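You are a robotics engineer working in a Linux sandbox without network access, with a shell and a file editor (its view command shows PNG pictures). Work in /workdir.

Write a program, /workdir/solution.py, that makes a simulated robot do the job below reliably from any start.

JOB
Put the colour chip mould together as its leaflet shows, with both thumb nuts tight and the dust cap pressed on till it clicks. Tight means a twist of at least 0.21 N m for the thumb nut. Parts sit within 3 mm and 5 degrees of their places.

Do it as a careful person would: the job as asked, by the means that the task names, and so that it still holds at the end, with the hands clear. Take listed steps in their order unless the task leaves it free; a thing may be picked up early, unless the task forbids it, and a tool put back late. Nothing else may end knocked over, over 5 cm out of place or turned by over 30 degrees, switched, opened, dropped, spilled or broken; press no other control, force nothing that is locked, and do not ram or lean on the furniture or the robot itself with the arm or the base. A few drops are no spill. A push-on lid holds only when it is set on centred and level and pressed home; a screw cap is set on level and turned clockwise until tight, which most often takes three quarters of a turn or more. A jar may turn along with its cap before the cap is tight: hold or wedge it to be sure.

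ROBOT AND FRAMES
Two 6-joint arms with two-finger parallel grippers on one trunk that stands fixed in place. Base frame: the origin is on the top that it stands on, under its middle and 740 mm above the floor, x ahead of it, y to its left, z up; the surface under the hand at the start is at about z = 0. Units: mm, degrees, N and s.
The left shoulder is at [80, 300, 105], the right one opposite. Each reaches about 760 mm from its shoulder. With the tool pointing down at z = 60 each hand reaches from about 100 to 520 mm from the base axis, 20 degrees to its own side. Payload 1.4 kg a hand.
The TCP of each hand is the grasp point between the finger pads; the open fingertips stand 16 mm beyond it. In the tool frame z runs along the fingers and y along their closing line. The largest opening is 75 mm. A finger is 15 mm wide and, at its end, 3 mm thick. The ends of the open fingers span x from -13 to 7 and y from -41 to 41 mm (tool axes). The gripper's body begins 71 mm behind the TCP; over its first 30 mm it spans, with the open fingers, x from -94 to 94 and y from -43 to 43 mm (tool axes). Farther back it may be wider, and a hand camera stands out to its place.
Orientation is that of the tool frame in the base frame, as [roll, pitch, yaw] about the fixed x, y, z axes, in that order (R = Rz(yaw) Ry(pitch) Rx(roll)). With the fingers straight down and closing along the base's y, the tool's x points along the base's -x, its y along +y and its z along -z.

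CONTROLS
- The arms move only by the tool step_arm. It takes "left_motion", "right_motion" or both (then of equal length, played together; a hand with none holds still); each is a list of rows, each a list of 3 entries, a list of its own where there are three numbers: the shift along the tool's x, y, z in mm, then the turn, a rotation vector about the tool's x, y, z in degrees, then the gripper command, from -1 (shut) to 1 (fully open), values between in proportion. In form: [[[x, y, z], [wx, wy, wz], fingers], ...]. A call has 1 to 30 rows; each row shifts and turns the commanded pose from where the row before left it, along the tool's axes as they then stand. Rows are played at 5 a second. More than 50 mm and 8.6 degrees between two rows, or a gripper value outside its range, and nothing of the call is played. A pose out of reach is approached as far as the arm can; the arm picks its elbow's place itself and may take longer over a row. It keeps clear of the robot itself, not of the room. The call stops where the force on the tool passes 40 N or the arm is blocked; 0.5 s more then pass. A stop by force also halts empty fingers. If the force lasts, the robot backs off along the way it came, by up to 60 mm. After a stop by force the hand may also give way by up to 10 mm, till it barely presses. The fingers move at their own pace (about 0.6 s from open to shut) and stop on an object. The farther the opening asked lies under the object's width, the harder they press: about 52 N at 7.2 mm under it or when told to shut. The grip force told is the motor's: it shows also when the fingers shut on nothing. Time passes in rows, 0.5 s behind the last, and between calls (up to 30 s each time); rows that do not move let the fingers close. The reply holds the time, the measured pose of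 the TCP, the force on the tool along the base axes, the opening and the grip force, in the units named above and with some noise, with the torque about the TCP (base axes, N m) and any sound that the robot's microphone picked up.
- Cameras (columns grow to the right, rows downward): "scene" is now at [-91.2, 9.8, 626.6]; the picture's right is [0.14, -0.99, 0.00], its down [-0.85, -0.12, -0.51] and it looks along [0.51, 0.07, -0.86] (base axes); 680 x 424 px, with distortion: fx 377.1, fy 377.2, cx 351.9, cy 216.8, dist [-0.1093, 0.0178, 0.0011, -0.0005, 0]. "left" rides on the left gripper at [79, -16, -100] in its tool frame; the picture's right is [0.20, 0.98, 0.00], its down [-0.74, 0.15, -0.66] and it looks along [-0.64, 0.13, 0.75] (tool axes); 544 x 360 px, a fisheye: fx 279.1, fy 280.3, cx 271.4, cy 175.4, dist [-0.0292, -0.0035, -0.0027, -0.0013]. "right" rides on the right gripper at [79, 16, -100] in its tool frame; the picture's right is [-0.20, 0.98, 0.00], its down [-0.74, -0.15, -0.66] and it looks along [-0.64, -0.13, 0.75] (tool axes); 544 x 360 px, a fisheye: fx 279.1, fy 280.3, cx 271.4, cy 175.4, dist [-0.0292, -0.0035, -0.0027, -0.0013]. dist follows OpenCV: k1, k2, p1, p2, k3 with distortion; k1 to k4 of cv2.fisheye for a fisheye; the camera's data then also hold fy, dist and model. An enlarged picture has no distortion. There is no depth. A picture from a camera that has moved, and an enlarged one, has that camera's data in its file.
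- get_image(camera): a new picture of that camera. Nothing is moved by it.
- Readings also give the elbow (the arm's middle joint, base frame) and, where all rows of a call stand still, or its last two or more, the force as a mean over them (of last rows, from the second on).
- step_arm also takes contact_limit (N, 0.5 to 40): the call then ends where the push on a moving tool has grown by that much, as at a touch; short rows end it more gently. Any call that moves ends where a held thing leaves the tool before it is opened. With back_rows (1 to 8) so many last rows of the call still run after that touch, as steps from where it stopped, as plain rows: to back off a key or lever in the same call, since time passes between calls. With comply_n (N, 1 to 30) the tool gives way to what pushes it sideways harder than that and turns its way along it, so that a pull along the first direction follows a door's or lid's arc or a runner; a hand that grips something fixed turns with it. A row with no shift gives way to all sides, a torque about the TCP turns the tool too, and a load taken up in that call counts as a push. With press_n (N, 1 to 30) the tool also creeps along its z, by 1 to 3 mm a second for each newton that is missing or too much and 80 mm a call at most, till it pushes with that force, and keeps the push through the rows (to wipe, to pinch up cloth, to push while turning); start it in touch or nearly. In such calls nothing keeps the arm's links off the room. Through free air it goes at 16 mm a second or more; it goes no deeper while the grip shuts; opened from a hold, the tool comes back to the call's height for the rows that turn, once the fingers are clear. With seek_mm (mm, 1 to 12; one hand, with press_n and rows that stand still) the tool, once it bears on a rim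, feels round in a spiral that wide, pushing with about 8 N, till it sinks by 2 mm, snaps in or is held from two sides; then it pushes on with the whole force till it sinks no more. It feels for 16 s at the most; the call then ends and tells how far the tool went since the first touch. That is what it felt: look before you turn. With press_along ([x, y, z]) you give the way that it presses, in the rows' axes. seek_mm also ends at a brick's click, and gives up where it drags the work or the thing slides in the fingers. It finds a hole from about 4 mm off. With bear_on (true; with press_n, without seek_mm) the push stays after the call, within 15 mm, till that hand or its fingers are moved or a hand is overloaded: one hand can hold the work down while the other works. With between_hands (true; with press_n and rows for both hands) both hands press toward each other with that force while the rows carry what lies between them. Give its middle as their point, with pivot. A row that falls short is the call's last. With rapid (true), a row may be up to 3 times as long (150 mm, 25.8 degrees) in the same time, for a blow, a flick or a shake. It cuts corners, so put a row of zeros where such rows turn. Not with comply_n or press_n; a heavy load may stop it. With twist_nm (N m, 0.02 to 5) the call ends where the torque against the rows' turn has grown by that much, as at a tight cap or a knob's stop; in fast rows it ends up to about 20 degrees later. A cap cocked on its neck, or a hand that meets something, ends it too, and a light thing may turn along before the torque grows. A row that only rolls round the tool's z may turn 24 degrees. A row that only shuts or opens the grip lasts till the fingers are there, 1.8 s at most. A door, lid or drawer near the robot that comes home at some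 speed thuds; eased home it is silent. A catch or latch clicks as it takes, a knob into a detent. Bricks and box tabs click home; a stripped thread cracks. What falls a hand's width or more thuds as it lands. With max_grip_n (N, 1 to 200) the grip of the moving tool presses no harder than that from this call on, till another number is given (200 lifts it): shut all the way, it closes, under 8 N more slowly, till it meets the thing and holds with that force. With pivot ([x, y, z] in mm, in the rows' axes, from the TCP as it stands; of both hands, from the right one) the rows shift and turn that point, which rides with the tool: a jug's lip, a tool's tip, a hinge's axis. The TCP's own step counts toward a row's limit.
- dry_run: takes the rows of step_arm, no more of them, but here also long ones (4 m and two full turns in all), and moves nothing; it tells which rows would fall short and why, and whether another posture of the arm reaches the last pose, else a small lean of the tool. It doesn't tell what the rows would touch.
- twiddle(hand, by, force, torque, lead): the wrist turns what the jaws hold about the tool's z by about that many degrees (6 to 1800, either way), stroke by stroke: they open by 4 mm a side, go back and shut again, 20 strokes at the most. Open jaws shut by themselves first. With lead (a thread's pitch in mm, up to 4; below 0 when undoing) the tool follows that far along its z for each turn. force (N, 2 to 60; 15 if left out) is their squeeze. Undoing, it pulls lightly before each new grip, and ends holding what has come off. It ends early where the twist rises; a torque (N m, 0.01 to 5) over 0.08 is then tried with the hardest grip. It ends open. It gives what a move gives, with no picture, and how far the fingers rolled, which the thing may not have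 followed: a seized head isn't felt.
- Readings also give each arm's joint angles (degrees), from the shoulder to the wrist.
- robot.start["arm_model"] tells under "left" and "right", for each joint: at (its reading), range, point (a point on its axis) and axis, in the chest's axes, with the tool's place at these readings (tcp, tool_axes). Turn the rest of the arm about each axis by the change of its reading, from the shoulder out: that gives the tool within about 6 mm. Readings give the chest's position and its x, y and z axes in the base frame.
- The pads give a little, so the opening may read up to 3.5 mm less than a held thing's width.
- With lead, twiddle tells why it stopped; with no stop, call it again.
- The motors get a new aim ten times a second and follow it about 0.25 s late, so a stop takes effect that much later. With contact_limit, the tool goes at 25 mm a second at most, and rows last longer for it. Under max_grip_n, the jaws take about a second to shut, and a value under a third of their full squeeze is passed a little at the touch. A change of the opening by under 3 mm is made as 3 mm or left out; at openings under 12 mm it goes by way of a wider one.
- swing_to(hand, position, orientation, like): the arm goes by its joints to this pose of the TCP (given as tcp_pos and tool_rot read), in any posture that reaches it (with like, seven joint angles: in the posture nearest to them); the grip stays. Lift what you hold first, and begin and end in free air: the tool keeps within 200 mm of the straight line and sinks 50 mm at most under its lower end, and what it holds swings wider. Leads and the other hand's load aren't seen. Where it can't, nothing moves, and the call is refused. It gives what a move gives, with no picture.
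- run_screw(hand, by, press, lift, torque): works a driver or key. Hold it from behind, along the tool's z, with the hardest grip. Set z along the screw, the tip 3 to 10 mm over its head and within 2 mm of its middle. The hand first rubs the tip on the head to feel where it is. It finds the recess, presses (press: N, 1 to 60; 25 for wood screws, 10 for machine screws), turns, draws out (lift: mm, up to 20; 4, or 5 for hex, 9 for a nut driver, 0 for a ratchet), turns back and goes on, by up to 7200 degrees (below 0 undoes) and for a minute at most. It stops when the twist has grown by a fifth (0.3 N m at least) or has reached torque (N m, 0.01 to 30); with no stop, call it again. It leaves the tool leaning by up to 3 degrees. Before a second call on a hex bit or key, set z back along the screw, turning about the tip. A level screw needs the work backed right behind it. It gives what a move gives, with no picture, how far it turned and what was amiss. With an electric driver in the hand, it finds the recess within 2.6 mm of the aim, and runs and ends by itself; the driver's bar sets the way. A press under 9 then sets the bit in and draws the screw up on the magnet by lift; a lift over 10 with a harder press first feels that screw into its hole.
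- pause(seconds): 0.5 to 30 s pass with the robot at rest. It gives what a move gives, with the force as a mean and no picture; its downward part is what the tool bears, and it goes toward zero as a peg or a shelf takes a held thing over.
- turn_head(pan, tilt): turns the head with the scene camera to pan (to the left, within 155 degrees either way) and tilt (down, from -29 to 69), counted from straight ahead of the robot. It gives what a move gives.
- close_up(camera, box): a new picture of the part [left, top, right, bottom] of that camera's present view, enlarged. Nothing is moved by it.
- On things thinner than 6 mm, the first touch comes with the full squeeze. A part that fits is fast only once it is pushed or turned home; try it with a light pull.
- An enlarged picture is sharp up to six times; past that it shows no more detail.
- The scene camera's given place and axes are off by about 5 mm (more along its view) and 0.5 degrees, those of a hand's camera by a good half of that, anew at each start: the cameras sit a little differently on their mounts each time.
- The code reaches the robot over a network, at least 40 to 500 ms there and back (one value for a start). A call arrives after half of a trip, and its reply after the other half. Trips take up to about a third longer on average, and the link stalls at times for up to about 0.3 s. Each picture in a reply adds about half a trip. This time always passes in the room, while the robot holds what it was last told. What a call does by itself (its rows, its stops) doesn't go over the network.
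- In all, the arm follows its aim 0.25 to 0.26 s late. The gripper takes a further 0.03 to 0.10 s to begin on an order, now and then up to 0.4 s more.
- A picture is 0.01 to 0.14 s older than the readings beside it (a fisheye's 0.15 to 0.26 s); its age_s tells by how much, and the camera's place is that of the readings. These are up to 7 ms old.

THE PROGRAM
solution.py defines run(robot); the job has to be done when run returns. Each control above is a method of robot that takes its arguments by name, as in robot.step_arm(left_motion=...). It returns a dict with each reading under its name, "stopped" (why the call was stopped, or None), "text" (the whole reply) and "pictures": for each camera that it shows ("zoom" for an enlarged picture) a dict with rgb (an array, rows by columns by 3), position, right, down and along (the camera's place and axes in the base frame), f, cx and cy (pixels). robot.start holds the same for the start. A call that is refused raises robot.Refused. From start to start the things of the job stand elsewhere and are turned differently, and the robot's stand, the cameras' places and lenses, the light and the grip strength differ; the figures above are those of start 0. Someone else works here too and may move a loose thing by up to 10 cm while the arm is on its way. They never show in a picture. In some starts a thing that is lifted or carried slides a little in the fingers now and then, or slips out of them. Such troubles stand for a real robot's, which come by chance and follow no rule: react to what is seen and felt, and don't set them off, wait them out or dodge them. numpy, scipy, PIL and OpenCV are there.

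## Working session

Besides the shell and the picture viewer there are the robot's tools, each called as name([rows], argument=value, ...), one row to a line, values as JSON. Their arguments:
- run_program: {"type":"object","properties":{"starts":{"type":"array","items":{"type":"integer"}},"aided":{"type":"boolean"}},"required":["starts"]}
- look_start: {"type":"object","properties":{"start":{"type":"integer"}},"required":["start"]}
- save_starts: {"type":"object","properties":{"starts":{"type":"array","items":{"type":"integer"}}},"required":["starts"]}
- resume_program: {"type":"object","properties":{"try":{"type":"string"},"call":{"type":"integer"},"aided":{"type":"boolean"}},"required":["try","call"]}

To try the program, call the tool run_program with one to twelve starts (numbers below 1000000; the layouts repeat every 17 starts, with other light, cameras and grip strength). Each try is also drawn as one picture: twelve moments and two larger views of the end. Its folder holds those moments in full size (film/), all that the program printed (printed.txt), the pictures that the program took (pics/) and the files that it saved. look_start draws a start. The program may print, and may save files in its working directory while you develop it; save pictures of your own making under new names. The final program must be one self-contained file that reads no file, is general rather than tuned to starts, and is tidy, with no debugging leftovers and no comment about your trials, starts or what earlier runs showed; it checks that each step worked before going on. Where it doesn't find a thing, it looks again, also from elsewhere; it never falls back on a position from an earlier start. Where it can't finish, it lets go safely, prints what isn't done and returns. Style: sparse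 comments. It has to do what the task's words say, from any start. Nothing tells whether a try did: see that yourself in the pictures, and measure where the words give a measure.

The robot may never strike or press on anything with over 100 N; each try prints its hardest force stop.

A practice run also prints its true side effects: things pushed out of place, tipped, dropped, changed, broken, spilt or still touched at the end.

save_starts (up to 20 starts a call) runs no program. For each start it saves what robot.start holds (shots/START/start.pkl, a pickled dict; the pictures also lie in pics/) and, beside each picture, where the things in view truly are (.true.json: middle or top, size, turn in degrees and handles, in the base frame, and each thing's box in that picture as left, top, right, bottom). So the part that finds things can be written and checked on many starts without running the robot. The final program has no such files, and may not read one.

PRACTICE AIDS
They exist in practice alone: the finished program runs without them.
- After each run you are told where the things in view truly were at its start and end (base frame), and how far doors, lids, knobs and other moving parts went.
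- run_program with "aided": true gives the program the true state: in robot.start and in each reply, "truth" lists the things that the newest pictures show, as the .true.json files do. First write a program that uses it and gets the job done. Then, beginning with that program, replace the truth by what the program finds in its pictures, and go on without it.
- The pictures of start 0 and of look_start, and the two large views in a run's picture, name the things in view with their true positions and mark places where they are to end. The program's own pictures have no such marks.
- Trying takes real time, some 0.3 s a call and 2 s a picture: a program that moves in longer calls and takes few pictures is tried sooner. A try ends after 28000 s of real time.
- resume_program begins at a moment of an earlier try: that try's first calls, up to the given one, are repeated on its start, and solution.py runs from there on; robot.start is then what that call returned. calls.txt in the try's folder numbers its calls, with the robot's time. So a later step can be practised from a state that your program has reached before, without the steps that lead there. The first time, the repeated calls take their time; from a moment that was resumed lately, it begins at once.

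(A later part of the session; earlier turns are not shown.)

```bash
cd /workdir; cat src/g_look.py
```

```text
# ---------------------------------------------------------------- finding things

class Lost(Failed):
    """A part is not where it was believed to be."""

    def __init__(self, part):
        super().__init__(f'the {part.kind.name} is not where it was')
        self.part = part


class Missed(Lost):
    """The fingers have not found a part, which may still lie there."""


class Lookout:
    """Knows the things in the room and finds them."""

    def __init__(self, robot):
        self.robot, self.belief = robot, Belief()
        self.head = Head(robot, self.belief)
        self.arms = [Arm(robot, name, self.belief) for name in ('left', 'right')]
        self.things = []
        self.misled = defaultdict(list)   # by kind: where one was lost, and how likely it had been a phantom
        self.board = self.bolster = None
        self.add(STAND, np.eye(4), 0, 0)

    def add(self, kind, T, shifts, turns):
        self.things.append(Thing(self.belief, kind, T, spread(T, shifts, turns)))
        return self.things[-1]

    def forget(self, thing):
        for other in [other for other in self.things if other.parent is thing]:
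            self.forget(other)
        self.things.remove(thing)
        self.misled[thing.kind].append((thing.T[:3, 3], 0.3 if thing.sighted and thing.misses < 3 else 1))

    def room(self):
        return self.things[1:]

    def mould(self):
        """The bolster and the parts that sit on it."""
        return [self.bolster] + [thing for thing in self.things if isinstance(thing.parent, Thing)]

    def loose(self, *kinds):
        return [thing for thing in self.things if thing.kind in kinds and not thing.parent]

    def missing(self, kind):
        return kind.count - sum(thing.kind is kind for thing in self.things)

    @staticmethod
    def outline(thing, margin=0.0):
        points = thing.shape.points
        return apply(thing.T, corners(points.min(0) - margin, points.max(0) + margin))

    def screen(self, view, thing, apart=()):
        """Notes in the view what may hide this thing."""
        hands = [arm for arm in self.arms if arm is view.camera and (thing is None or thing.kind is not FINGERS)]
        view.block([other for other in hands + self.things[1:] if other not in (thing, *apart)])

    def observe(self, thing, view, least=0.55):
        """Fits the thing where it is expected and learns from it if the picture bears it out."""
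        self.screen(view, thing)
        fit = self.belief.match(thing, view)
        good = fit.score > least and fit.surprise < 40
        if good:
            self.belief.learn(thing, view, fit)
        return good

    def floor(self, point, part=None):
        """The height of the highest top that lies under a point."""
        plumb = point - np.outer(range(0, 60, 3), UP)
        return max((apply(thing.T, solid.points)[:, 2].max() for thing in self.things[1:]
                    if thing is not part and (thing.parent or thing.kind in (BOARD, BOLSTER, PLATE))
                    for solid in thing.shape.solids if solid.distance(apply(inv(thing.T), plumb)).min() < 0.5),
                   default=0.0)

    def floors(self, point, part=None):
        """The heights that a part may rest at here: the top under the point, and the bottom of the pocket."""
        top = self.floor(point, part)
        pocket = self.bolster and (np.abs(apply(inv(self.bolster.T), (*point[:2], top))) < (47, 22, 8)).all()
        return [top, top - 12] if pocket else [top]

    def settle(self, part, T, view, doubt):
        """Takes the part to be at T, but resting on what lies under it."""
        kind = part.kind
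        if kind.turned:
            T = max(T @ kind.alike[::24], key=lambda T: T[2, 2])
            T = pose(T[:3, 3]) @ spin(z=np.degrees(np.arctan2(T[1, 2], T[0, 2]))) @ spin(y=angle(T[:3, 2], UP))
        up = max([*T[:3, :3].T, *-T[:3, :3].T], key=lambda v: v[2])
        flat = angle(up, UP) < 4
        if flat:
            T = pose(T[:3, 3], swing(up, UP) @ T[:3, :3])
        levels = [level for point in T[:3, 3] + ring(0, 0, 0, doubt + 4, 8) for level in self.floors(point, part)]
        if kind is PLATE:
            levels = [max(self.floor(apply(T, (x, 0, 0)), part) for x in range(-70, 71, 5))]
        sunk = min((level - kind.bottom(T) for level in levels), key=abs)
        rests = abs(sunk) < doubt + 5 or kind.bottom(T) < min(BOARD_TOP, *levels)
        if rests:
            T = pose(view.at_height(T[:3, 3], T[2, 3] + sunk), T[:3, :3])
        upward = (0.6 if flat else 1.2) if rests and np.ptp(levels) < 2 else 4
        part.put(T, spread(T, (doubt, doubt, upward), (0.4, 0.4, 4) if flat else 4))
        self.belief.fade(part.shrink, 0, kind.pallor ** 2)

    def guesses(self, kind, view, point, floor):
        """All the ways that a part may lie on that floor and be seen at this point; at a ledge it may be tipped."""
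        stances = kind.stances
        around = ring(0, 0, 0, 0.8 * kind.radius, 8)
        levels = np.array([self.floor(point * (1, 1, 0) + p + (floor + 12) * UP) for p in around])
        if not kind.turned and 2 < np.ptp(levels) < 15:
            tip = pose(R=turn(550 / kind.radius * unit(np.cross(levels @ around, UP))))
            stances = stances + [raised(tip @ T, levels.min() - floor - kind.bottom(tip @ T)) for T in stances]
        return [pose(view.at_height(point, floor + T[2, 3]), T[:3, :3]) for T in stances]

    def align_board(self, view):
        """Shifts the board and the leaflet to where a hand's camera sees the board's edges."""
        board, before = self.board, self.board.T
        board.put(before, spread(before, (6, 6, 0), 0))
        self.screen(view, board)
        fit = self.belief.match(board, view)
        if fit.score > 0.65 and fit.seen > 40 and fit.surprise < 20:
            self.belief.learn(board, view, fit)
            for leaflet in self.loose(LEAFLET):
                leaflet.put(board.T @ shift(LEAFLET_FOOT, (inv(before) @ leaflet.T)[1, 3], 2), 0)

    def inspect(self, arm, part):
        """Finds from close by how a loose part lies, and whether a missing one lies near it."""
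        kind, at = part.kind, part.T[:3, 3]
        view = arm.look(at + corners([-kind.radius - 25] * 3, [kind.radius + 25] * 3) * (1, 1, 0.3))
        if np.abs(np.abs(apply(inv(self.board.T), at)) - BOARD.half)[:2].min() < kind.radius + 20:
            self.align_board(view)
        self.screen(view, part)
        hits = sweep(kind, kind.shape, [part.T, *self.guesses(kind, view, at, kind.bottom(part.T))], view, 20, 15)
        part.loosen((3, 3, 1), 2)
        fit = polish(kind, kind.shape, hits, view, self.belief.match(part, view))
        if not self.plausible(kind, fit, view, [other for other in self.loose(*PARTS[1:]) if other is not part]):
            raise Lost(part)
        self.settle(part, fit.T, view, 4)
        twins = [other.T[:3, 3] for other in self.things if other.kind is kind and other is not part]
        if not self.observe(part, view) or any(norm(part.T[:3, 3] - p) < 2 * kind.half.min() - 2 for p in twins):
            raise Lost(part)
        part.sighted = True
        for other in PARTS[1:]:
            self.scan(other, [view], least=0.68)

    def plausible(self, kind, fit, view, others):
        """Whether a fit has clear edges and the right colour, and isn't just the robot or one of the others."""
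        body = view.cover([apply(fit.T, solid.points) for solid in kind.shape.solids])
        free = ~(view.cover([points for thing in others for points in thing.bodies()]) | self.robot_in(view, 0))[body]
        return (fit.score > 0.5 and fit.seen > 2.5 * kind.radius and free.mean() > 0.4
                and view.tints[kind.colour][body][free].mean() > (0.1 if fit.score > 0.8 else 0.3))

    def robot_in(self, view, margin):
        """A mask of where the robot itself shows."""
        bodies = [body for arm in self.arms for body in arm.bodies()[-7 * (arm is view.camera):]]
        return view.cover(bodies + self.things[0].bodies(), margin)

    def shown(self, view, points, margin):
        """Which of the points a view shows from well above, with a margin of so many pixels."""
        self.screen(view, None)
        eye, uv = view.eye[:3, 3], view.pixels(points)
        good = view.inside(uv, margin) & (unit(eye - points)[:, 2] > 0.6)
        good[good] = ~self.robot_in(view, margin)[tuple(uv[good, ::-1].astype(int).T)]
        for solid, back in view.blockers:
            good &= ~solid.hides(apply(back, eye), apply(back, points), 0)
        return good

    def hideouts(self, kind):
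        """Points all over the table, and the odds that a missing part lies at each."""
        grid = np.array(list(product(range(-270, 181, 30), range(-450, 451, 30), [90])))
        points = apply(self.board.T, grid)
        points[:, 2] = [self.floor(point - 25 * UP) + 10 for point in points]
        odds = np.exp(-norm(np.maximum(np.abs(grid) - BOARD.half, 0)[:, :2], axis=1) / 80)
        for spot in [spot for spot, doubt in self.misled[kind] if doubt < 1][-1:]:
            odds += 5 * np.exp(-(norm((points - spot)[:, :2], axis=1) / 120) ** 2)
        free = np.min([solid.distance(apply(inv(thing.T), points))
                       for thing in self.things for solid in thing.shape.solids], 0) > 5
        return points, odds * free

    def seeds(self, kind, view, strict):
        """Points, each with the floor under it, where edges of this kind's colour are not yet explained."""
        scale = view.scale(view.at_height(view.eye[:3, 3] + view.eye[:3, 2], 10))
        bodies = [body for thing in self.room() for body in thing.bodies()
                  if thing.kind is LEAFLET or strict and not (kind is BOLSTER and thing in self.mould())]
        tint = cv2.dilate(view.tints[kind.colour].astype(np.uint8), np.ones((5, 5))) > 0
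        unexplained = tint & ~view.cover(bodies, 3 * scale) & ~self.robot_in(view, 3 * scale)
        found = []
        for uv in view.knots(unexplained, (2 + 0.7 * kind.half[1]) * scale)[:12]:
            ray = view.ray(uv)
            if ray[2] < -0.3:
                line = [view.at_height(view.eye[:3, 3] + ray, z) for z in range(75, 9, -5)]
                point = next((p for p in line if p[2] < self.floor(p) + 12), line[-1])
                if -30 < point[0] < 540 and abs(point[1] - self.board.T[1, 3]) < 500:
                    levels = [min(self.floor(point), BOARD_TOP)] if kind is BOLSTER else self.floors(point)
                    found += [(point, level) for level in levels]
        return found

    def candidates(self, kind, shape, views, strict):
        """Fits of this kind with their views, the best first; places that have misled before count less."""
        def merit(entry):
            fit, view = entry
            doubts = sum(doubt for spot, doubt in self.misled[kind] if norm(fit.T[:3, 3] - spot) < 20)
            return fit.evidence - (0.12 if view.camera is self.head else 0.07) * doubts * fit.seen

        def whole(fit, view):
            return fit.seen and view.inside(view.pixels(apply(fit.T, shape.points))).mean() > (0.6 if kind.radius > 50 else 0.9)

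        seeds, found = [], []
        for view in views:
            self.screen(view, None, self.mould() if kind is BOLSTER else ())
            seeds += [(np.abs(view.pixels(point) / view.size - 0.5).max(), point, floor, view)
                      for point, floor in self.seeds(kind, view, strict)]
        seeds.sort(key=lambda seed: seed[0])
        for i, (_, point, floor, view) in enumerate(seeds):
            if all(seed[3] is view or norm(seed[1] - point) > 0.4 * kind.radius for seed in seeds[:i]):
                hits = sweep(kind, shape, self.guesses(kind, view, point, floor), view, 0.75 * kind.radius + 4)
                found.append((polish(kind, shape, hits[:6], view, fully=False), hits, view))
        best = []
        for fit, hits, view in sorted(found, key=lambda entry: -entry[0].seen * (entry[0].score - 0.3)):
            near = 0.6 * kind.radius * view.scale(fit.T[:3, 3])
            if whole(fit, view) and len(best) < 2 * kind.count + 2 and all(
                    norm(np.diff(view.pixels([fit.T[:3, 3], other.T[:3, 3]]), axis=0)) > near for other, _ in best):
                best.append((polish(kind, shape, [fit.T, *hits[6:]], view), view))
        return [entry for entry in sorted(best, key=merit, reverse=True) if merit(entry) > 0 and whole(*entry)]

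    def scan(self, kind, views, strict=True, least=0.56):
        """Adds the missing parts of this kind that the views show; unless strict, also on or before other things."""
        least += 0.03 * sum(doubt == 1 for _, doubt in self.misled[kind])
        for fit, view in self.candidates(kind, kind.shape, views, strict) if self.missing(kind) else ():
            others = self.loose(*PARTS[1:]) + [thing for thing in self.mould() if strict or thing.kind is kind]
            others += self.loose(BOARD, PLATE, CLOTH) * strict
            if self.missing(kind) and fit.score > least and self.plausible(kind, fit, view, others):
                part = self.add(kind, fit.T, 0, 0)
                self.settle(part, fit.T, view, 10)
                self.observe(part, view, 0.5)

    def tiles(self):
        """Close-ups from the head that cover the table round the board."""
        return [self.head.look(apply(self.board.T, corners((-130, -140, 0), (130, 140, 50)) + (x, y, 0)))
                for x in (-185, 75) for y in (-260, 0, 260)]

    def scan_closely(self, kinds, tiles):
        """Scans the sharpest close-ups of all that the tiles leave unexplained."""
        views = []
        for point, _ in [seed for kind in kinds for tile in tiles for seed in self.seeds(kind, tile, True)]:
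            if not any(view.inside(view.pixels(point), 90).all() for view in views):
                views.append(self.head.look([point]))
        for kind in kinds:
            self.scan(kind, tiles if kind is PLATE else views)

    def locate_bolster(self, views):
        """Finds the bolster with all that it carries."""
        shape = bolster_shape()
        for thing in self.mould()[1:]:
            shape.join(thing.shape, inv(self.bolster.T) @ thing.T)
        for fit, view in self.candidates(BOLSTER, shape, views, True)[:1]:
            if fit.score > 0.55:
                known, self.bolster = self.bolster, self.bolster or self.add(BOLSTER, fit.T, 0, 0)
                T = min(fit.T @ BOLSTER.alike, key=lambda T: norm(twist_to(T, self.bolster.T)[3:]))
                if not known or norm(twist_to(T, known.T)) > 18:
                    self.settle(self.bolster, T, view, 10)
                self.observe(self.bolster, view, 0.45)
                return True
        return False

    def locate_board(self, view):
        patches = view.patches('blue', BOARD_TOP)
        if patches:
            middle, size, yaw = cv2.minAreaRect(patches[0])
            T = shift(*middle) @ spin(z=(yaw + 90 * (size[0] > size[1]) + 90) % 180 - 90)
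            self.board = self.board or self.add(BOARD, T, 0, 0)
            self.board.put(T, spread(T, (8, 12, 0), (0, 0, 1.5)))
        return bool(patches)

    def locate_cloths(self, view):
        """Notes the heaps of cloth beside the board as mounds."""
        for rim in view.patches('orange', 0):
            foot = np.c_[rim, np.zeros(len(rim))]
            cone = Solid(np.r_[view.at_height(foot, -50), view.at_height(foot, 150)])
            tower = Solid(np.r_[foot - 50 * UP, foot + 150 * UP])
            grid = np.array(list(product(*map(np.linspace, rim.min(0), rim.max(0)), (0, 35, 70))))
            mound = grid[np.maximum(cone.distance(grid), tower.distance(grid)) < -2 - grid[:, 2] ** 2 / 330]
            if mound[:, 2].any():
                self.add(CLOTH, np.eye(4), 0, 0).shape = Shape(4.0, [Solid(mound)])

    def free_spots(self, part):
        """A few places on the board that lie well clear of everything."""
        probe = Shape(1.0, [block((-1, -1, 0), (1, 1, 1))])
        grid = [apply(self.board.T, (x, y, 15)) for x in range(-105, 106, 30) for y in range(-270, 271, 30)]
        others = [thing for thing in self.things[1:] if thing is not part]
        shapes = [(Shape(1.0, thing.shape.solids[thing is self.board:]), thing.T) for thing in others]
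        free = np.array([min(gap(probe, pose(p), shape, T, 70) for shape, T in shapes) for p in grid])
        merit = np.where(free > part.kind.radius + 12, free - 0.1 * norm(grid - self.bolster.T[:3, 3], axis=1), -np.inf)
        spots = []
        while len(spots) < 5 and np.isfinite(merit.max()):
            spots.append(grid[merit.argmax()][:2])
            merit[norm(np.array(grid)[:, :2] - spots[-1], axis=1) < 80] = -np.inf
        return spots

    def ways_out(self, part):
        """Short free shifts of a part along the table, first those that end farthest from everything."""
        low = part.kind.bottom(part.T) + 2
        ways = np.r_[ring(0, 0, 0, 30, 12), ring(0, 0, 0, 55, 12)]
        points = np.linspace(0.3 * ways, ways, 5).reshape(-1, 3) + (*part.T[:2, 3], low)
        free = np.min([solid.distance(apply(inv(thing.T), points)) for thing in self.things if thing is not part
                       for solid in thing.shape.solids if apply(thing.T, solid.points)[:, 2].max() > low], 0).reshape(5, -1)
        return [ways[i] for i in np.argsort(-free[-1]) if free[:, i].min() > part.kind.half[0]]
```

```bash
cd /workdir; cat src/h_job.py
```

```text
# ---------------------------------------------------------------- handling

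class Seat:
    """A place for a part on what fills another seat.

    The part enters depth mm above it, from aside mm along its x. Later it may go travel mm farther down,
    and till its neighbours are in it may lie play mm off along x.
    """

    def __init__(self, kind, under, local, depth, aside=0.0, travel=0.0, play=0.0):
        self.kind, self.under, self.local = kind, under, local
        self.depth, self.aside, self.travel, self.play = depth, aside, travel, play
        self.part = None

    @property
    def host(self):
        return self.under.part

    @property
    def T(self):
        return self.host.T @ self.local

    def nearest(self, part):
        """The pose in this seat that is nearest to the part's."""
        off = np.clip(apply(inv(self.T), part.T[:3, 3]), (-self.play, 0, -self.travel), (self.play, 0, 0))
        return min(self.T @ pose(off) @ self.kind.alike, key=lambda T: norm(twist_to(T, part.T)[3:]))

    def has(self, part, mm, degrees):
        T = self.nearest(part)
        return norm((T - part.T)[:3, 3]) < mm and self.kind.turn_between(T, part.T) < degrees


class Hands(Lookout):
    """Takes parts and sets them into their seats."""

    def __init__(self, robot):
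        super().__init__(robot)
        self.planner = Planner(self.arms, self.room)
        self.parked, self.calibrated, self.attempt = set(), set(), None

    def travel(self, arm, goal, least_lift=0):
        self.parked.discard(arm)
        for leg in self.planner.path(arm, goal, least_lift):
            arm.reach(leg, 45)

    def park(self, arm):
        if arm not in self.parked:
            aside = np.clip((self.board.T[1, 3] if self.board else 0) + 200 * arm.side, -300, 300)
            heading = spin(z=np.degrees(np.arcsin(aside / 330)))
            self.travel(arm, shift(60, 300 * arm.side) @ heading @ shift(330, 0, 190) @ spin(y=160), 8)
            self.parked.add(arm)

    def use(self, arm):
        """Parks all arms but this one."""
        for other in self.arms:
            if other is not arm:
                self.park(other)

    def peer(self, arm, point, yaw=0, lean=0, roll=0):
        """Brings the arm's camera over the point, lower and steeper if need be; tells whether it could."""
        heading = np.degrees(np.arctan2(*(point - arm.chain.point[0])[1::-1]))
        for (slant, drop), outward in product(((25, 0), (17, Planner.HOVER)), (0, 10, 20, 30, 40, -15, -30)):
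            R = spin(z=heading) @ spin(y=-outward) @ spin(z=yaw) @ spin(y=180 + lean) @ spin(x=roll)
            T = pose(point - apply(R, arm.seat[:3, 3] + (230 - drop + outward) * turn([0, -slant, 0])[:, 2])) @ R
            T = raised(T, max(0, 105 - drop - apply(T, arm.shape.points)[:, 2].min()))
            under = raised(T, -drop)
            if (np.isfinite(self.planner.rough_costs(arm, under[None], 0))
                    and self.planner.clearance(arm.shape, T, 30) > 20):
                self.use(arm)
                if self.planner.allowed(arm, under):
                    self.travel(arm, T)
                    return True
        return False

    def peer_any(self, point, yaw=0, lean=0):
        """The arm whose camera has been brought over the point, if any."""
        arms = sorted(self.arms, key=lambda arm: norm(point - arm.chain.point[0]) + 150 * (arm in self.parked))
        return next((arm for arm in arms if self.peer(arm, point, yaw, lean)), None)

    def calibrate(self, arm):
        """Learns the errors of the arm and its camera from the fingers and the bolster."""
        fingers = Thing(self.belief, FINGERS, arm.T, np.zeros((6, 6)))
        fingers.put(arm.T, np.zeros((6, 6)), arm)
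        seen = []
        for *attitude, opening in ((0, 0, 0, 70), (60, 15, -8, 40), (10, -22, 8, 15), (-60, 5, 8, 55)):
            arm.grip(opening)
            if self.peer(arm, self.bolster.T[:3, 3], *attitude):
                view = arm.look(np.r_[self.outline(self.bolster), apply(arm.T, [(0, 0, -25)])])
                fingers.shape = arm.shape
                self.observe(fingers, view, 0.65)
                seen.append(self.observe(self.bolster, view))
        if seen and not any(seen):
            raise Lost(self.bolster)
        self.calibrated.add(arm)

    def rests(self, part):
        """Poses on free spots of the board to put the part down in; from the tipped ones it falls onto a face."""
        kind = part.kind
        faces, upright = kind.faces[:1], (part.T @ kind.alike)[:, 2, 2].max()
        if upright < 0.995:
            stubby = kind.half[2] < 1.35 * kind.half[0]
            tips = ((0, 15), (0, -15), (15, 0), (-15, 0))[:stubby * (1 if kind.turned else 4)]
            faces = kind.faces + [spin(*tip) for tip in tips] + [spin(y=97.5)] * int(kind.turned and upright < -0.7)
        poses = [spin(z=yaw) @ face for face in faces
                 for yaw in range(0, 1 if kind.turned and face[2, 2] ** 2 > 0.99 else 360, 30)]
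        return [shift(x, y, BOARD_TOP - kind.bottom(T)) @ T for x, y in self.free_spots(part) for T in poses]

    def plan(self, part, seats, thorough=True):
        """The next move for a part; if the robot refuses poses, one arm may be in the other's way."""
        move = self.planner.plan(part, [seat.T for seat in seats], self.rests(part))
        if self.planner.refusals and len(self.parked) < 2 and (thorough or not move):
            self.use(None)
            return self.plan(part, seats)
        return move

    def approach(self, part, seats, move):
        """Looks at the part from close by and settles on a way to grip it."""
        for yaw in (0, 60, -60, 0, 0):
            if move:
                arm = move.arm
                self.attempt = arm, part.T @ move.take
                self.use(arm)
                self.travel(arm, drawn_back(part.T @ move.take, Planner.HOVER))
                arm.grip(min(75, move.width + 25))
            elif not (arm := self.peer_any(part.T[:3, 3], yaw)):
                continue
            self.inspect(arm, part)
            move = self.plan(part, seats, thorough=False)
            if move and move.arm is arm:
                off = twist_to(arm.T, drawn_back(part.T @ move.take, Planner.HOVER))
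                if norm(off[:3]) < 28 and norm(off[3:]) < 25:
                    self.attempt = arm, part.T @ move.take
                    return move
        if not move and part.sighted and part.kind.bottom(part.T) < BOARD_TOP + 4 and self.bring_out(part, seats):
            raise Missed(part)
        raise Lost(part)

    def bring_out(self, part, seats):
        """Pushes a part that no grip fits to a place where one does; tells whether it could."""
        start = part.T
        for way in self.ways_out(part):
            if pushes := self.pushes(part, way):
                part.put(pose(way) @ start, 0)
                fits = self.plan(part, seats)
                part.put(start, spread(start, (4, 4, 1), 2))
                if fits and any(self.push(arm, tool, part, way) for arm, tool in pushes[:20]):
                    return True
        return False

    def pushes(self, part, way):
        """Arms and tool poses, the best first, with the fingertips low behind a part that is to go this way."""
        behind = (apply(part.T, part.shape.points) - part.T[:3, 3]) @ -unit(way)
        tip = part.T[:3, 3] - (behind.max() + 12) * unit(way)
        tip[2] = max(part.kind.bottom(part.T), self.floor(tip, part)) + 5
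        tools = np.array([pose(tip) @ spin(z=heading) @ spin(y=180 - lean) @ spin(z=roll) @ pose(-PAD)
                          for heading, lean, roll in product(range(0, 360, 20), (10, 25, 40), range(0, 360, 30))])
        ends, planner, options = pose(way + 7 * unit(way)) @ tools, self.planner, []
        for arm in self.arms:
            costs = planner.rough_costs(arm, tools, 0) + planner.rough_costs(arm, ends, 0)
            options += [(costs[i] + planner.room_cost(arm, tools[i], 0, None)[0] + planner.room_cost(arm, ends[i], 0, part)[0],
                         arm, tools[i]) for i in np.flatnonzero(np.isfinite(costs))]
        return [(arm, tool) for cost, arm, tool in sorted(options, key=lambda option: option[0]) if np.isfinite(cost)]

    def push(self, arm, tool, part, way):
        """Pushes the part along with the shut fingers, which the robot lets nearer to itself than open ones."""
        start, stroke, opening = part.T, pose(way + 7 * unit(way)), arm.opening
        self.use(arm)
        arm.grip(0)
        if allowed := self.planner.allowed(arm, tool, stroke @ tool):
            self.travel(arm, drawn_back(tool, Planner.HOVER))
            self.observe(part, arm.look(self.outline(part, 10)))
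            tool = shift(*(part.T - start)[:2, 3]) @ tool
            arm.go(drawn_back(tool, 25), 1.5)
            arm.go(tool, 1.5, step=8)
            arm.trace([stroke @ tool, drawn_back(pose(way) @ tool, 25)], 4)
            part.put(pose(way) @ part.T, spread(start, (6, 6, 1), 5))
            self.use(None)
        arm.grip(opening)
        return allowed

    def take(self, part, move):
        arm = move.arm

        def at(height):
            return drawn_back(part.T @ move.take, height)

        arm.grip(move.opening[0])
        arm.go(at(Planner.HOVER - 10), 3)
        arm.go(at(apply(part.T, part.shape.points)[:, 2].max() - apply(at(0), PAD)[2] + 7), 1.5)
        part.loosen((1, 1, 0), (0, 0, 1))
        if not self.observe(part, arm.look(self.outline(part, 4)), 0.44):
            raise Missed(part)
        arm.go(at(4), 1.0)
        arm.go(at(0), 0.8)
        arm.grip(0, part.kind.squeeze)
        if abs(arm.opening - move.width + 1.5) > 3.5:
            arm.grip(move.opening[0])
            raise Missed(part)
        held, closing = inv(arm.T) @ part.T, move.take[:3, 1]
        held = pose(held[:3, 3] * (1, 0, 1), swing(held[:3, :3] @ closing, (0, 1, 0)) @ held[:3, :3])
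        part.put(arm.T @ held, spread(held, (1.2, 0.3, 1.2), (0.7, 2, 0.7)), arm)
        arm.load, arm.origin = part, arm.T
        arm.go(drawn_back(arm.T, Planner.HOVER), 3, step=12)
        self.check_load(arm, arm.look(self.outline(part, 6)))

    def check_load(self, arm, view):
        """Finds how the part now lies in the fingers."""
        part = arm.load
        for slid in (1, 4, 10):
            self.belief.fade(part.own, 1, slid ** 2 * spread(part.local, (1, 0.1, 1), (0.15, 2.5, 0.15)))
            if arm.opening > 3 and self.observe(part, view, 0.5):
                return
        raise Failed(f'the {part.kind.name} is not seen in the hand')

    def tool_for(self, goal, move):
        """The tool's pose that brings its load to the goal."""
        part = move.arm.load
        T = goal @ move.leave @ inv(move.take)
        if part.kind.turned:
            R = (goal @ move.leave @ part.local)[:3, :3]
            T = pose(T[:3, 3], swing(R[:, 2], T[:3, 2]) @ R)
        return T @ inv(part.local)

    def release(self, arm, opening, up=UP):
        part, arm.load, arm.lag = arm.load, None, np.zeros(3)
        part.put(part.T, spread(part.T, 2, 3))
        arm.trace([raised(arm.T, -1)])
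        arm.grip(opening)
        arm.trace([pose(up * (Planner.HOVER + 5)) @ arm.T], 8)

    def lower(self, arm, T, spare):
        """Lowers the load toward the tool's pose T till it bears on something."""
        arm.go(raised(T, spare), 1.5)
        for height in np.linspace(spare, -4, int(spare / 6) + 2)[1:]:
            arm.trace([raised(T, height)], 2.5)
            if arm.T[2, 3] - T[2, 3] > height + 5:
                break

    def put_down(self, move):
        arm = move.arm
        self.attempt = arm, move.goal @ move.leave
        self.travel(arm, raised(self.tool_for(move.goal, move), Planner.HOVER - 15))
        self.check_load(arm, arm.look(self.outline(arm.load, 6)))
        self.lower(arm, self.tool_for(move.goal, move), 5)
        self.release(arm, move.opening[1])

    def put_back(self, arm):
        """Returns the load to where it was taken; forgets it if it has left the fingers."""
        part = arm.load
        arm.grip(0)
        if arm.opening < 3:
            arm.load = None
            self.forget(part)
            return
        arm.trace([raised(arm.T, 30)], 8)
        self.travel(arm, raised(arm.origin, Planner.HOVER))
        self.lower(arm, arm.origin, 20)
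        self.release(arm, arm.opening + 10)

    def sight_mould(self, view, host=None):
        """Learns from the view where the mould stands, and a host part on it."""
        for shifted, least in ((0.5, 0.5), (4, 0.5), (12, 0.4)):
            self.bolster.loosen((shifted, shifted, 0), (0, 0, shifted / 2))
            if any([self.observe(thing, view, least) for thing in self.mould()[::-1] if thing.kind in (PLATE, BOLSTER)]):
                return host and host.kind not in (PLATE, BOLSTER) and self.observe(host, view)
        raise Lost(self.bolster)

    def stir(self, arm, T, radius, rock):
        """Circles round T to let the load find its way in, and rocks it in case it has wedged."""
        hold, kind = pose(arm.load.T[:3, 3]), arm.load.kind
        twist = 0 if kind.turned else 50 * radius / kind.radius ** 1.2
        rock *= min(1, 25 / kind.radius)
        a = np.linspace(0, 4 * np.pi, 17)
        size = np.abs(np.sin(a / 4)) ** 0.5
        arm.trace([shift(*(radius * k * np.array([np.cos(b), np.sin(b)]))) @ hold
                   @ spin(*(k * np.array([rock * np.cos(b), rock * np.sin(b), twist * np.sin(1.5 * b)])))
                   @ inv(hold) @ T for b, k in zip(a, size)])

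    def height(self, arm, seat):
        return apply(inv(seat.T), arm.load.T[:3, 3])[2]

    def bear_down(self, arm, at, limit, rest, lowest=-20):
        """Presses ever harder and gives way sideways, till a click, the limit of force or the lowest height."""
        up, aside, arm.snapped = (at(1) - at(0))[:3, 3], np.zeros(3), False
        for depth in range(6, 100, 6):
            arm.trace([pose(aside) @ at(-depth)], 3, still=2)
            push = arm.force - rest
            if arm.snapped or push @ up > limit or arm.force @ up > 34 or (arm.T - at(lowest))[:3, 3] @ up < 0:
                break
            aside += 0.8 * (push - (push @ up) * up)
        arm.trace([at(-3)], 8)

    def push_in(self, arm, seat, at):
        """Lowers the load step by step; the soft arm presses with about 0.7 N for each mm that it lags."""
        height, stuck, rest = self.height(arm, seat), 0, arm.force
        while height > (2.3 if stuck else 1.0):
            inside = height < seat.depth - 3
            if stuck > (3 if inside else 1):
                return inside and height < 4.5   # it may be the fingers that bear
            if seat.kind is BUSH and height < seat.depth - 5:
                break
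            if stuck and inside:
                self.stir(arm, at(height - 1 - 5 * stuck), 2, 2.5)
            elif stuck:
                self.stir(arm, at(height - 4.5), 3.5, 0)
            else:
                arm.trace([at(max(height - (12 if inside else 8), -5))], 3)
            height, before = self.height(arm, seat), height
            stuck = 0 if height < before - 1.5 else stuck + 1
        if seat.kind is BUSH:   # it may be a tight fit
            self.bear_down(arm, at, 27, rest, -1.4)
        return self.height(arm, seat) < 6

    def insert(self, move, seat):
        arm, part, depth = move.arm, move.arm.load, seat.depth

        def at(height, aside=0.0):
            return self.tool_for(seat.T @ shift(aside, 0, height), move) @ shift(*offset)

        def sight(points):
            view = arm.look(np.r_[points, self.outline(part, 3)])
            self.check_load(arm, view)
            self.sight_mould(view, seat.host)

        def near(height, aside, within):
            arm.go(at(height, aside), within, 2, step=6)
            if self.height(arm, seat) > height + 5:
                raise Failed(f'something is in the way of the {part.kind.name}')

        top = apply(self.bolster.T, self.bolster.shape.points)[:, 2].max()
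        peek, offset = shift(y=45 * arm.side * (part.kind is PLATE)), (0, 0)
        self.attempt = arm, move.goal @ move.leave
        self.travel(arm, at(max(depth + 25, top + 8 - part.kind.bottom(seat.T)), seat.aside) @ peek)
        sight(self.outline(self.bolster))
        for offset in ((0, 0), (1.6, 0), (-1.6, 0), (0, 0), (0, 1.3), (0, -1.3), (3, 0), (-3, 0)):
            if arm.chain.slack(arm.joints(at(0))) < 1 or self.planner.clearance(arm.shape, at(0), 1, [part]) < -1:
                raise Failed(f'the {part.kind.name} has slid too far in the fingers')
            arm.go(at(depth + 7 + 2 * seat.aside, seat.aside) @ peek, 1.2, step=8)
            sight(apply(seat.T, corners(-part.kind.half - 15, part.kind.half + 15)))
            if seat.aside or part.kind is PLATE:
                near(depth + 6, seat.aside, 1.2)
            for height in (4, 2.5):
                near(depth + height, -0.1 * seat.aside, 0.5)
            if self.push_in(arm, seat, at):
                if seat.aside:   # slides it against the pocket's end
                    arm.trace([at(-1, seat.aside), at(-1, 1)], 3)
                return
            arm.trace([at(depth + 8)], 5)
        raise Failed(f'the {part.kind.name} does not go in')

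    def confirm(self, view, part, seat, mm=2.8, degrees=4.5):
        """Looks whether the part sits that well in the seat, and notes what it finds."""
        def doubt(across, along, lean, twist):
            return np.diag(np.square([across + seat.play / 2, across, along, lean, lean, twist]))

        self.sight_mould(view, seat.host)
        part.put(seat.nearest(part), doubt(0.8, 1.5, 1.2, 1.2), seat.host)
        if self.observe(part, view) and seat.has(part, mm, degrees):
            T = seat.nearest(part)
            part.put(moved(T, twist_to(T, part.T) * (0.6, 0.6, 0, 0, 0, 0.6)), doubt(0.4, 0.2, 0.2, 0.5), seat.host)
            seat.part = part
        else:
            part.put(part.T, spread(part.T, 3, 5))
        return seat.part

    def views_of(self, thing):
        """Yields pictures of the thing from several sides."""
        for yaw, lean in ((0, 10), (70, 0), (-70, 0)):
            if arm := self.peer_any(thing.T[:3, 3], yaw, lean):
                yield arm.look(self.outline(thing, max(0, 50 - thing.kind.radius)))

    def face_axis(self, T, span):
        """The arm that best points down the z axis of T, its pose there, and how far it can roll either way."""
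        options = []
        for arm in self.arms:
            tools = np.array([T @ spin(y=180) @ spin(z=a) for a in range(0, 360, 10)])
            costs = self.planner.rough_costs(arm, tools, -100) + [self.planner.own_cost(arm, T) / 2 for T in tools]
            for i in np.argsort(np.abs(arm.joints(tools)[:, 5]))[:19]:
                for n in range(span // 50, span // 10 + 1):
                    worst = costs[np.arange(i - n, i + n + 1) % 36].max()
                    options.append((worst - 2 * n + (arm in self.parked), arm, tools[i], 10 * n))
        for cost, arm, tool, span in sorted(options, key=lambda option: option[0])[:150]:
            rolls = [tool @ spin(z=a) for a in np.linspace(-span, span, span // 10 + 1)]
            if np.isfinite(cost):
                self.use(arm)
                if self.planner.allowed(arm, *rolls):
                    return arm, tool, span
        raise Failed('no hand reaches the mould from above')
```

```bash
cd /workdir; cat src/i_job.py src/h_znuts.py
```

```text
# ---------------------------------------------------------------- the job

class Job(Hands):
    def __init__(self, robot):
        super().__init__(robot)
        ends = np.eye(4), spin(z=180)
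        self.base = base = Seat(BOLSTER, None, np.eye(4), 0)
        inserts = [Seat(INSERT, base, end @ shift(28.5, 0, 1), 12, aside=6.5, play=1.5) for end in ends]
        plate = Seat(PLATE, base, shift(z=21), 32.3)
        bush = Seat(BUSH, plate, shift(z=10.2), 13.8)
        self.inner = [Seat(RUNNER, base, shift(z=1), 12, play=3), *inserts,
                      *(Seat(CORE_PIN, insert, shift(9.3, 11, 12), 14) for insert in inserts),
                      *(Seat(GUIDE_PIN, base, end @ shift(58, -16, 9), 12) for end in ends)]
        self.seats = [*self.inner, plate,
                      *(Seat(NUT, base, end @ shift(80, 0, 44.4), 10.9, travel=7.5) for end in ends), bush,
                      Seat(RING, bush, shift(z=2.3), 20.2), Seat(CAP, bush, shift(z=18.8), 6.2, travel=1.8)]
        self.reviewed = self.clicked = False
        self.nuts, self.turns, self.unseen = {}, 0, {}

    def overview(self):
        """Parks the arms and turns the head to the board."""
        self.use(None)
        return self.head.face(self.board.T[:3, 3])

    def survey(self):
        del self.things[1:]
        self.board = self.bolster = None
        view = View(self.head.lens, self.head)
        for y in (0, 400, -400, None):
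            if self.locate_board(view):
                break
            if y is None:
                raise Failed('the kit board is not in sight')
            view = self.head.face((300, y))
        view = self.overview()
        self.locate_board(view)
        self.observe(self.board, view, 0.45)
        self.observe(self.add(LEAFLET, self.board.T @ shift(LEAFLET_FOOT, 0, 2), (8, 25, 0), (0, 0, 3)), view, 0.45)
        self.locate_cloths(view)
        tiles = self.find_bolster()
        self.scan(PLATE, tiles)
        self.scan_closely(PARTS[1:], tiles)
        self.base.part = self.bolster

    def find_bolster(self):
        for pan in (0, 120, -120):
            self.overview()
            self.head.face(self.board.T[:3, 3] + (0, pan, 0))
            tiles = self.tiles()
            if self.locate_bolster(tiles):
                return tiles
        raise Failed('the bolster is not in sight')

    def find_in(self, seat):
        """Looks whether a missing part has fallen into this seat."""
        part = self.add(seat.kind, seat.T @ shift(z=seat.depth / 5), 0, 0)
        part.put(part.T, spread(part.T, (1.5, 1.5, seat.depth / 3), 3), seat.host)
        try:
            for view in self.views_of(part):
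                self.screen(view, part)
                fit = self.belief.match(part, view)
                if fit.score > 0.7 and self.plausible(seat.kind, fit, view, []):
                    return self.add(seat.kind, fit.T, 3, 5)
        finally:
            self.things.remove(part)

    def find(self, kind, seats):
        """Looks for a missing part with the head, then with the hands, first where no camera has seen the table."""
        view, missing = self.overview(), self.missing(kind)
        self.scan_closely([kind], self.tiles())
        for seat in seats:
            if self.missing(kind) == missing and any(norm(seat.T[:3, 3] - spot) < 100 for spot, _ in self.misled[kind]):
                self.find_in(seat)
        points, odds = self.hideouts(kind)
        odds[self.shown(view, points, 12)] *= 0.15
        unseen = self.unseen[kind] = self.unseen.get(kind, np.ones(len(points))) ** 0.8
        near = np.exp(-(norm(points[:, None] - points, axis=2) / 70) ** 2)
        for yaw in (0, 50, -50) * 8:
            if self.missing(kind) < missing:
                return
            best = (near @ (odds * unseen)).argmax()
            unseen *= 1 - 0.6 * near[best]
            if arm := self.peer_any(points[best], yaw):
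                view = arm.look(points[best] + corners([-120, -120, 0], [120, 120, 30]))
                for strict in (True, False):
                    self.scan(kind, [view], strict, 0.6 if strict else 0.68)
                unseen[self.shown(view, points, 40)] *= 0.1
        if self.missing(kind) == missing:
            self.misled[kind].clear()
            del self.unseen[kind]
            raise Failed(f'a {kind.name} is not in sight')

    def unseat(self, part):
        """Takes a part to be loose again, wherever it now seems to be."""
        part.put(part.T, spread(part.T, 3, 5))
        for seat in self.seats:
            if seat.part is part:
                seat.part = None
                self.turns = 0 if seat.kind is NUT else self.turns

    def forget(self, thing):
        super().forget(thing)
        self.unseat(thing)

    def free_hands(self):
        for arm in self.arms:
            if arm.load:
                self.put_back(arm)
            elif arm not in self.parked:
                arm.grip(min(75, arm.opening + 10))
                arm.trace([drawn_back(arm.T, np.clip(130 - arm.T[2, 3], 0, 50))], 10)

    def recover(self, trouble):
        """Frees the hands after a mishap and finds what has gone astray."""
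        if self.attempt:
            self.planner.spurned.append(self.attempt)
            self.attempt = None
        laden = any(arm.load for arm in self.arms)
        self.free_hands()
        if isinstance(trouble, Lost) and trouble.part is self.bolster:
            self.find_bolster()
        elif isinstance(trouble, Lost) and trouble.part in self.mould():
            self.unseat(trouble.part)
        elif isinstance(trouble, Lost) and trouble.part in self.things:
            trouble.part.misses += isinstance(trouble, Missed)
            if not isinstance(trouble, Missed) or trouble.part.misses > 2:
                self.forget(trouble.part)
        if laden and not self.reviewed:
            self.review()

    def install(self, kind, seats):
        """Brings a part of this kind one move nearer to one of the seats."""
        dropped = self.missing(kind) and any(doubt < 1 for _, doubt in self.misled[kind])
        if dropped or not self.loose(kind):
            self.find(kind, seats)
        for part, seat in product(self.loose(kind), seats):
            if seat.has(part, 9, 15):
                if kind is BUSH or self.clicked:
                    self.press(part, seat)
                if any(self.confirm(view, part, seat) for view in self.views_of(part)):
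                    return
        astray = [part for part in self.loose(kind)
                  if (np.abs(apply(inv(self.bolster.T), part.T[:3, 3])) < BOLSTER.half)[:2].all()]
        moves = {part: self.plan(part, seats) for part in astray or self.loose(kind)}
        part = min(moves, key=lambda part: getattr(moves[part], 'cost', np.inf))
        move = self.approach(part, seats, moves[part])
        self.take(part, move)
        self.unseen.pop(kind, None)
        if move.seat is None:
            return self.put_down(move)
        arm, seat = move.arm, seats[move.seat]
        arm.snapped = False
        self.insert(move, seat)
        self.release(arm, move.opening[1], seat.T[:3, 2])
        self.clicked = kind is CAP and arm.snapped
        self.confirm(arm.look(self.outline(part, 30)), part, seat, 2, 3)

    def review(self):
        """Checks that all parts set so far are still in their seats."""
        doubtful = [seat for seat in self.inner if seat.part]
        complete = doubtful == self.inner
        for view in self.views_of(self.bolster):
            self.sight_mould(view)
            for seat in doubtful:
                seat.part.loosen(0.3, 0.3)
            doubtful = [seat for seat in doubtful if not (self.observe(seat.part, view, 0.5) and seat.has(seat.part, 3, 5))]
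            if not doubtful:
                break
        for seat in doubtful:
            self.unseat(seat.part)
        self.reviewed = complete

    def screw_down(self, seats):
        """Winds both nuts nearly home before either is tightened, so that the plate stays level."""
        seat = seats[self.turns % 2]
        if seat.part not in self.nuts:
            self.nuts[seat.part] = Nut(self, seat)
        self.nuts[seat.part].work(tight=self.turns > 0)
        self.turns += 1

    def press(self, part, seat):
        """Presses the bush or the cap home with the shut fingers, and on its high side while it leans."""
        top = part.kind.half[2]
        arm, facing, _ = self.face_axis(seat.T @ shift(z=top + 16), 0)

        def at(height):
            return pose(apply(part.T, (0, 0, top + height)) - 6 * lean, facing[:3, :3]) @ pose(-PAD)

        def look():
            """The way that the part leans, if it does; a cap that is still loose is pressed in the middle."""
            view = arm.look(self.outline(part, 45))
            self.sight_mould(view)
            part.loosen((0.7, 0.7, 1), 2.5)
            if not self.observe(part, view):
                raise Lost(part)
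            tilt = part.T[:3, 2] - seat.T[:3, 2]
            return unit(tilt) * (norm(tilt) > np.radians(3) and (part.kind is BUSH or self.clicked))

        lean = np.zeros(3)
        arm.grip(0, 200)
        self.travel(arm, at(30))
        lean = look()
        for _ in range(3):
            arm.go(at(10), 1.5)
            arm.go(at(2), 0.7)
            self.bear_down(arm, at, 20 if self.clicked else 31, arm.force)
            self.clicked |= arm.snapped and part.kind is CAP
            arm.trace([at(30)], 8)
            lean = look()
            if not lean.any():
                return

    def next_step(self):
        """What is to be done next, in the leaflet's order, and the way to do it."""
        nuts = [seat for seat in self.seats if seat.kind is NUT]
        if not self.base.part:
            return 'finding the kit', self.survey
        for arm in self.arms:
            if arm not in self.calibrated:
                return f'learning the errors of the {arm.name} arm', lambda: self.calibrate(arm)
        for seat in self.seats:
            if seat.kind is BUSH and self.turns < 4:
                return f'turning the thumb nuts, round {self.turns + 1}', lambda: self.screw_down(nuts)
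            if seat.kind is PLATE and not self.reviewed:
                return 'checking the parts under the top plate', self.review
            if not seat.part:
                seats = [other for other in self.seats if other.kind is seat.kind and not other.part]
                return f'setting in the {seat.kind.name}', lambda: self.install(seat.kind, seats)
        if not self.clicked:
            return 'pressing the dust cap on', lambda: self.press(seat.part, seat)

    def build(self):
        tries, trouble = Counter(), None
        while step := self.next_step():
            name, action = step
            tries[name] += 1
            if tries[name] > 40:
                raise Failed(f'{name} and all after it ({trouble})')
            try:
                if trouble:
                    trouble = self.recover(trouble)
                else:
                    action()
                    self.attempt = None
            except Exception as failure:
                trouble = failure

    def withdraw(self):
        self.free_hands()
        self.use(None)


def run(robot):
    job = Job(robot)
    try:
        job.build()
        print('The mould is together, its nuts are tight and the cap has clicked.')
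    except Failed as trouble:
        print('Not done:', trouble)
    for _ in range(3):
        try:
            return job.withdraw()
        except Exception as trouble:
            print('The hands are not parked:', trouble)


class Nut:
    """A thumb nut on its stud, and the arm's hold on it."""
    PITCH = 1.25
    TRAVEL = 2120   # degrees from the stud's end to just short of the plate

    def __init__(self, hands, seat):
        self.hands, self.seat, self.part, self.turned = hands, seat, seat.part, 0.0
        self.arm = self.facing = self.span = None

    def tool(self, roll):
        return pose(apply(self.part.T, (0, 0, 12)), self.facing[:3, :3]) @ spin(z=roll)

    def look(self):
        """Checks that the nut has come down as far as it was turned."""
        view = self.arm.look(self.hands.outline(self.part, 40))
        self.hands.sight_mould(view)
        for doubt, least in ((0.2, 0.42), (3, 0.5)):
            self.part.loosen((0.2, 0.2, doubt), 0)
            if self.hands.observe(self.part, view, least):
                seen = (self.seat.local - self.part.local)[2, 3] / self.PITCH * 360
                self.turned = seen if abs(seen - self.turned) > 400 else self.turned
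                return
        raise Lost(self.part)

    def work(self, tight):
        """Winds the nut down, and tightens it if asked to."""
        self.arm, self.facing, self.span = self.hands.face_axis(self.part.T @ shift(z=12), 100)
        self.arm.grip(39)
        self.hands.travel(self.arm, self.tool(-self.span) @ shift(z=-30))
        self.look()
        self.arm.go(self.tool(-self.span) @ shift(z=-14), 1.5)
        self.wind()
        if tight:
            self.tighten()
        self.arm.grip(39)
        self.arm.trace([self.arm.T @ shift(z=-35)], 10)
        self.look()
        if self.turned < self.TRAVEL - 500:
            raise Failed('a thumb nut is not down')

    @property
    def roll(self):
        return twist_to(self.facing, self.arm.T)[5]

    def swing_to(self, roll, **options):
        rolls = np.linspace(self.roll, roll, int(abs(roll - self.roll) / 7.5) + 2)[1:]
        self.arm.trace([self.tool(a) for a in rolls], **options)

    def note(self, by):
        self.turned += by
        self.part.local = shift(z=-self.PITCH * by / 360) @ self.part.local

    def seize(self, squeeze):
        arm = self.arm
        if arm.opening < 35:
            arm.grip(39)
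            self.swing_to(-self.span)
            self.look()
        arm.lag = arm.lag * (0, 0, 1)
        arm.go(self.tool(-self.span), 1.5, 3)
        arm.grip(0, squeeze)
        if abs(arm.opening - 26.5) > 2.5:
            raise Failed('a thumb nut is not in the fingers')

    def wind(self):
        for _ in range(3 * self.TRAVEL // (2 * self.span)):
            if self.turned > self.TRAVEL - 10:
                return
            self.seize(25)
            start = self.roll
            try:
                self.swing_to(min(self.span, start + max(0, self.TRAVEL - self.turned)), twist_nm=0.25)
            except Failed:
                if self.turned + self.roll - start > self.TRAVEL - 400:
                    return
            finally:
                self.note(self.roll - start)
        raise Failed('a thumb nut does not run down')

    def tighten(self):
        """Turns in small steps till the twist is well over what is asked, or nearly so and the fingers slip."""
        arm, most, beyond, stride = self.arm, 0.0, 0.0, 12
        for _ in range(8):
            self.seize(200)
            start = roll = self.roll
            twist = 0.0
            try:
                while roll < self.span - 12 and most < 0.42 and beyond < 40:
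                    step = np.clip((0.45 - twist) / 0.036, 3, stride)
                    roll, beyond = roll + step, beyond + step * (most > 0.33)
                    arm.trace([self.tool(roll)], still=2)
                    twist = arm.reply[arm.name + '_ft_torque'][2]
                    most = max(most, twist)
            except Failed:   # the fingers have jumped over the knurl
                beyond, stride = beyond + 20 * (most > 0.3), 4
            self.note(self.roll - start)
            if most >= 0.42 or beyond >= 40:
                return
        raise Failed('a thumb nut does not get tight')
```

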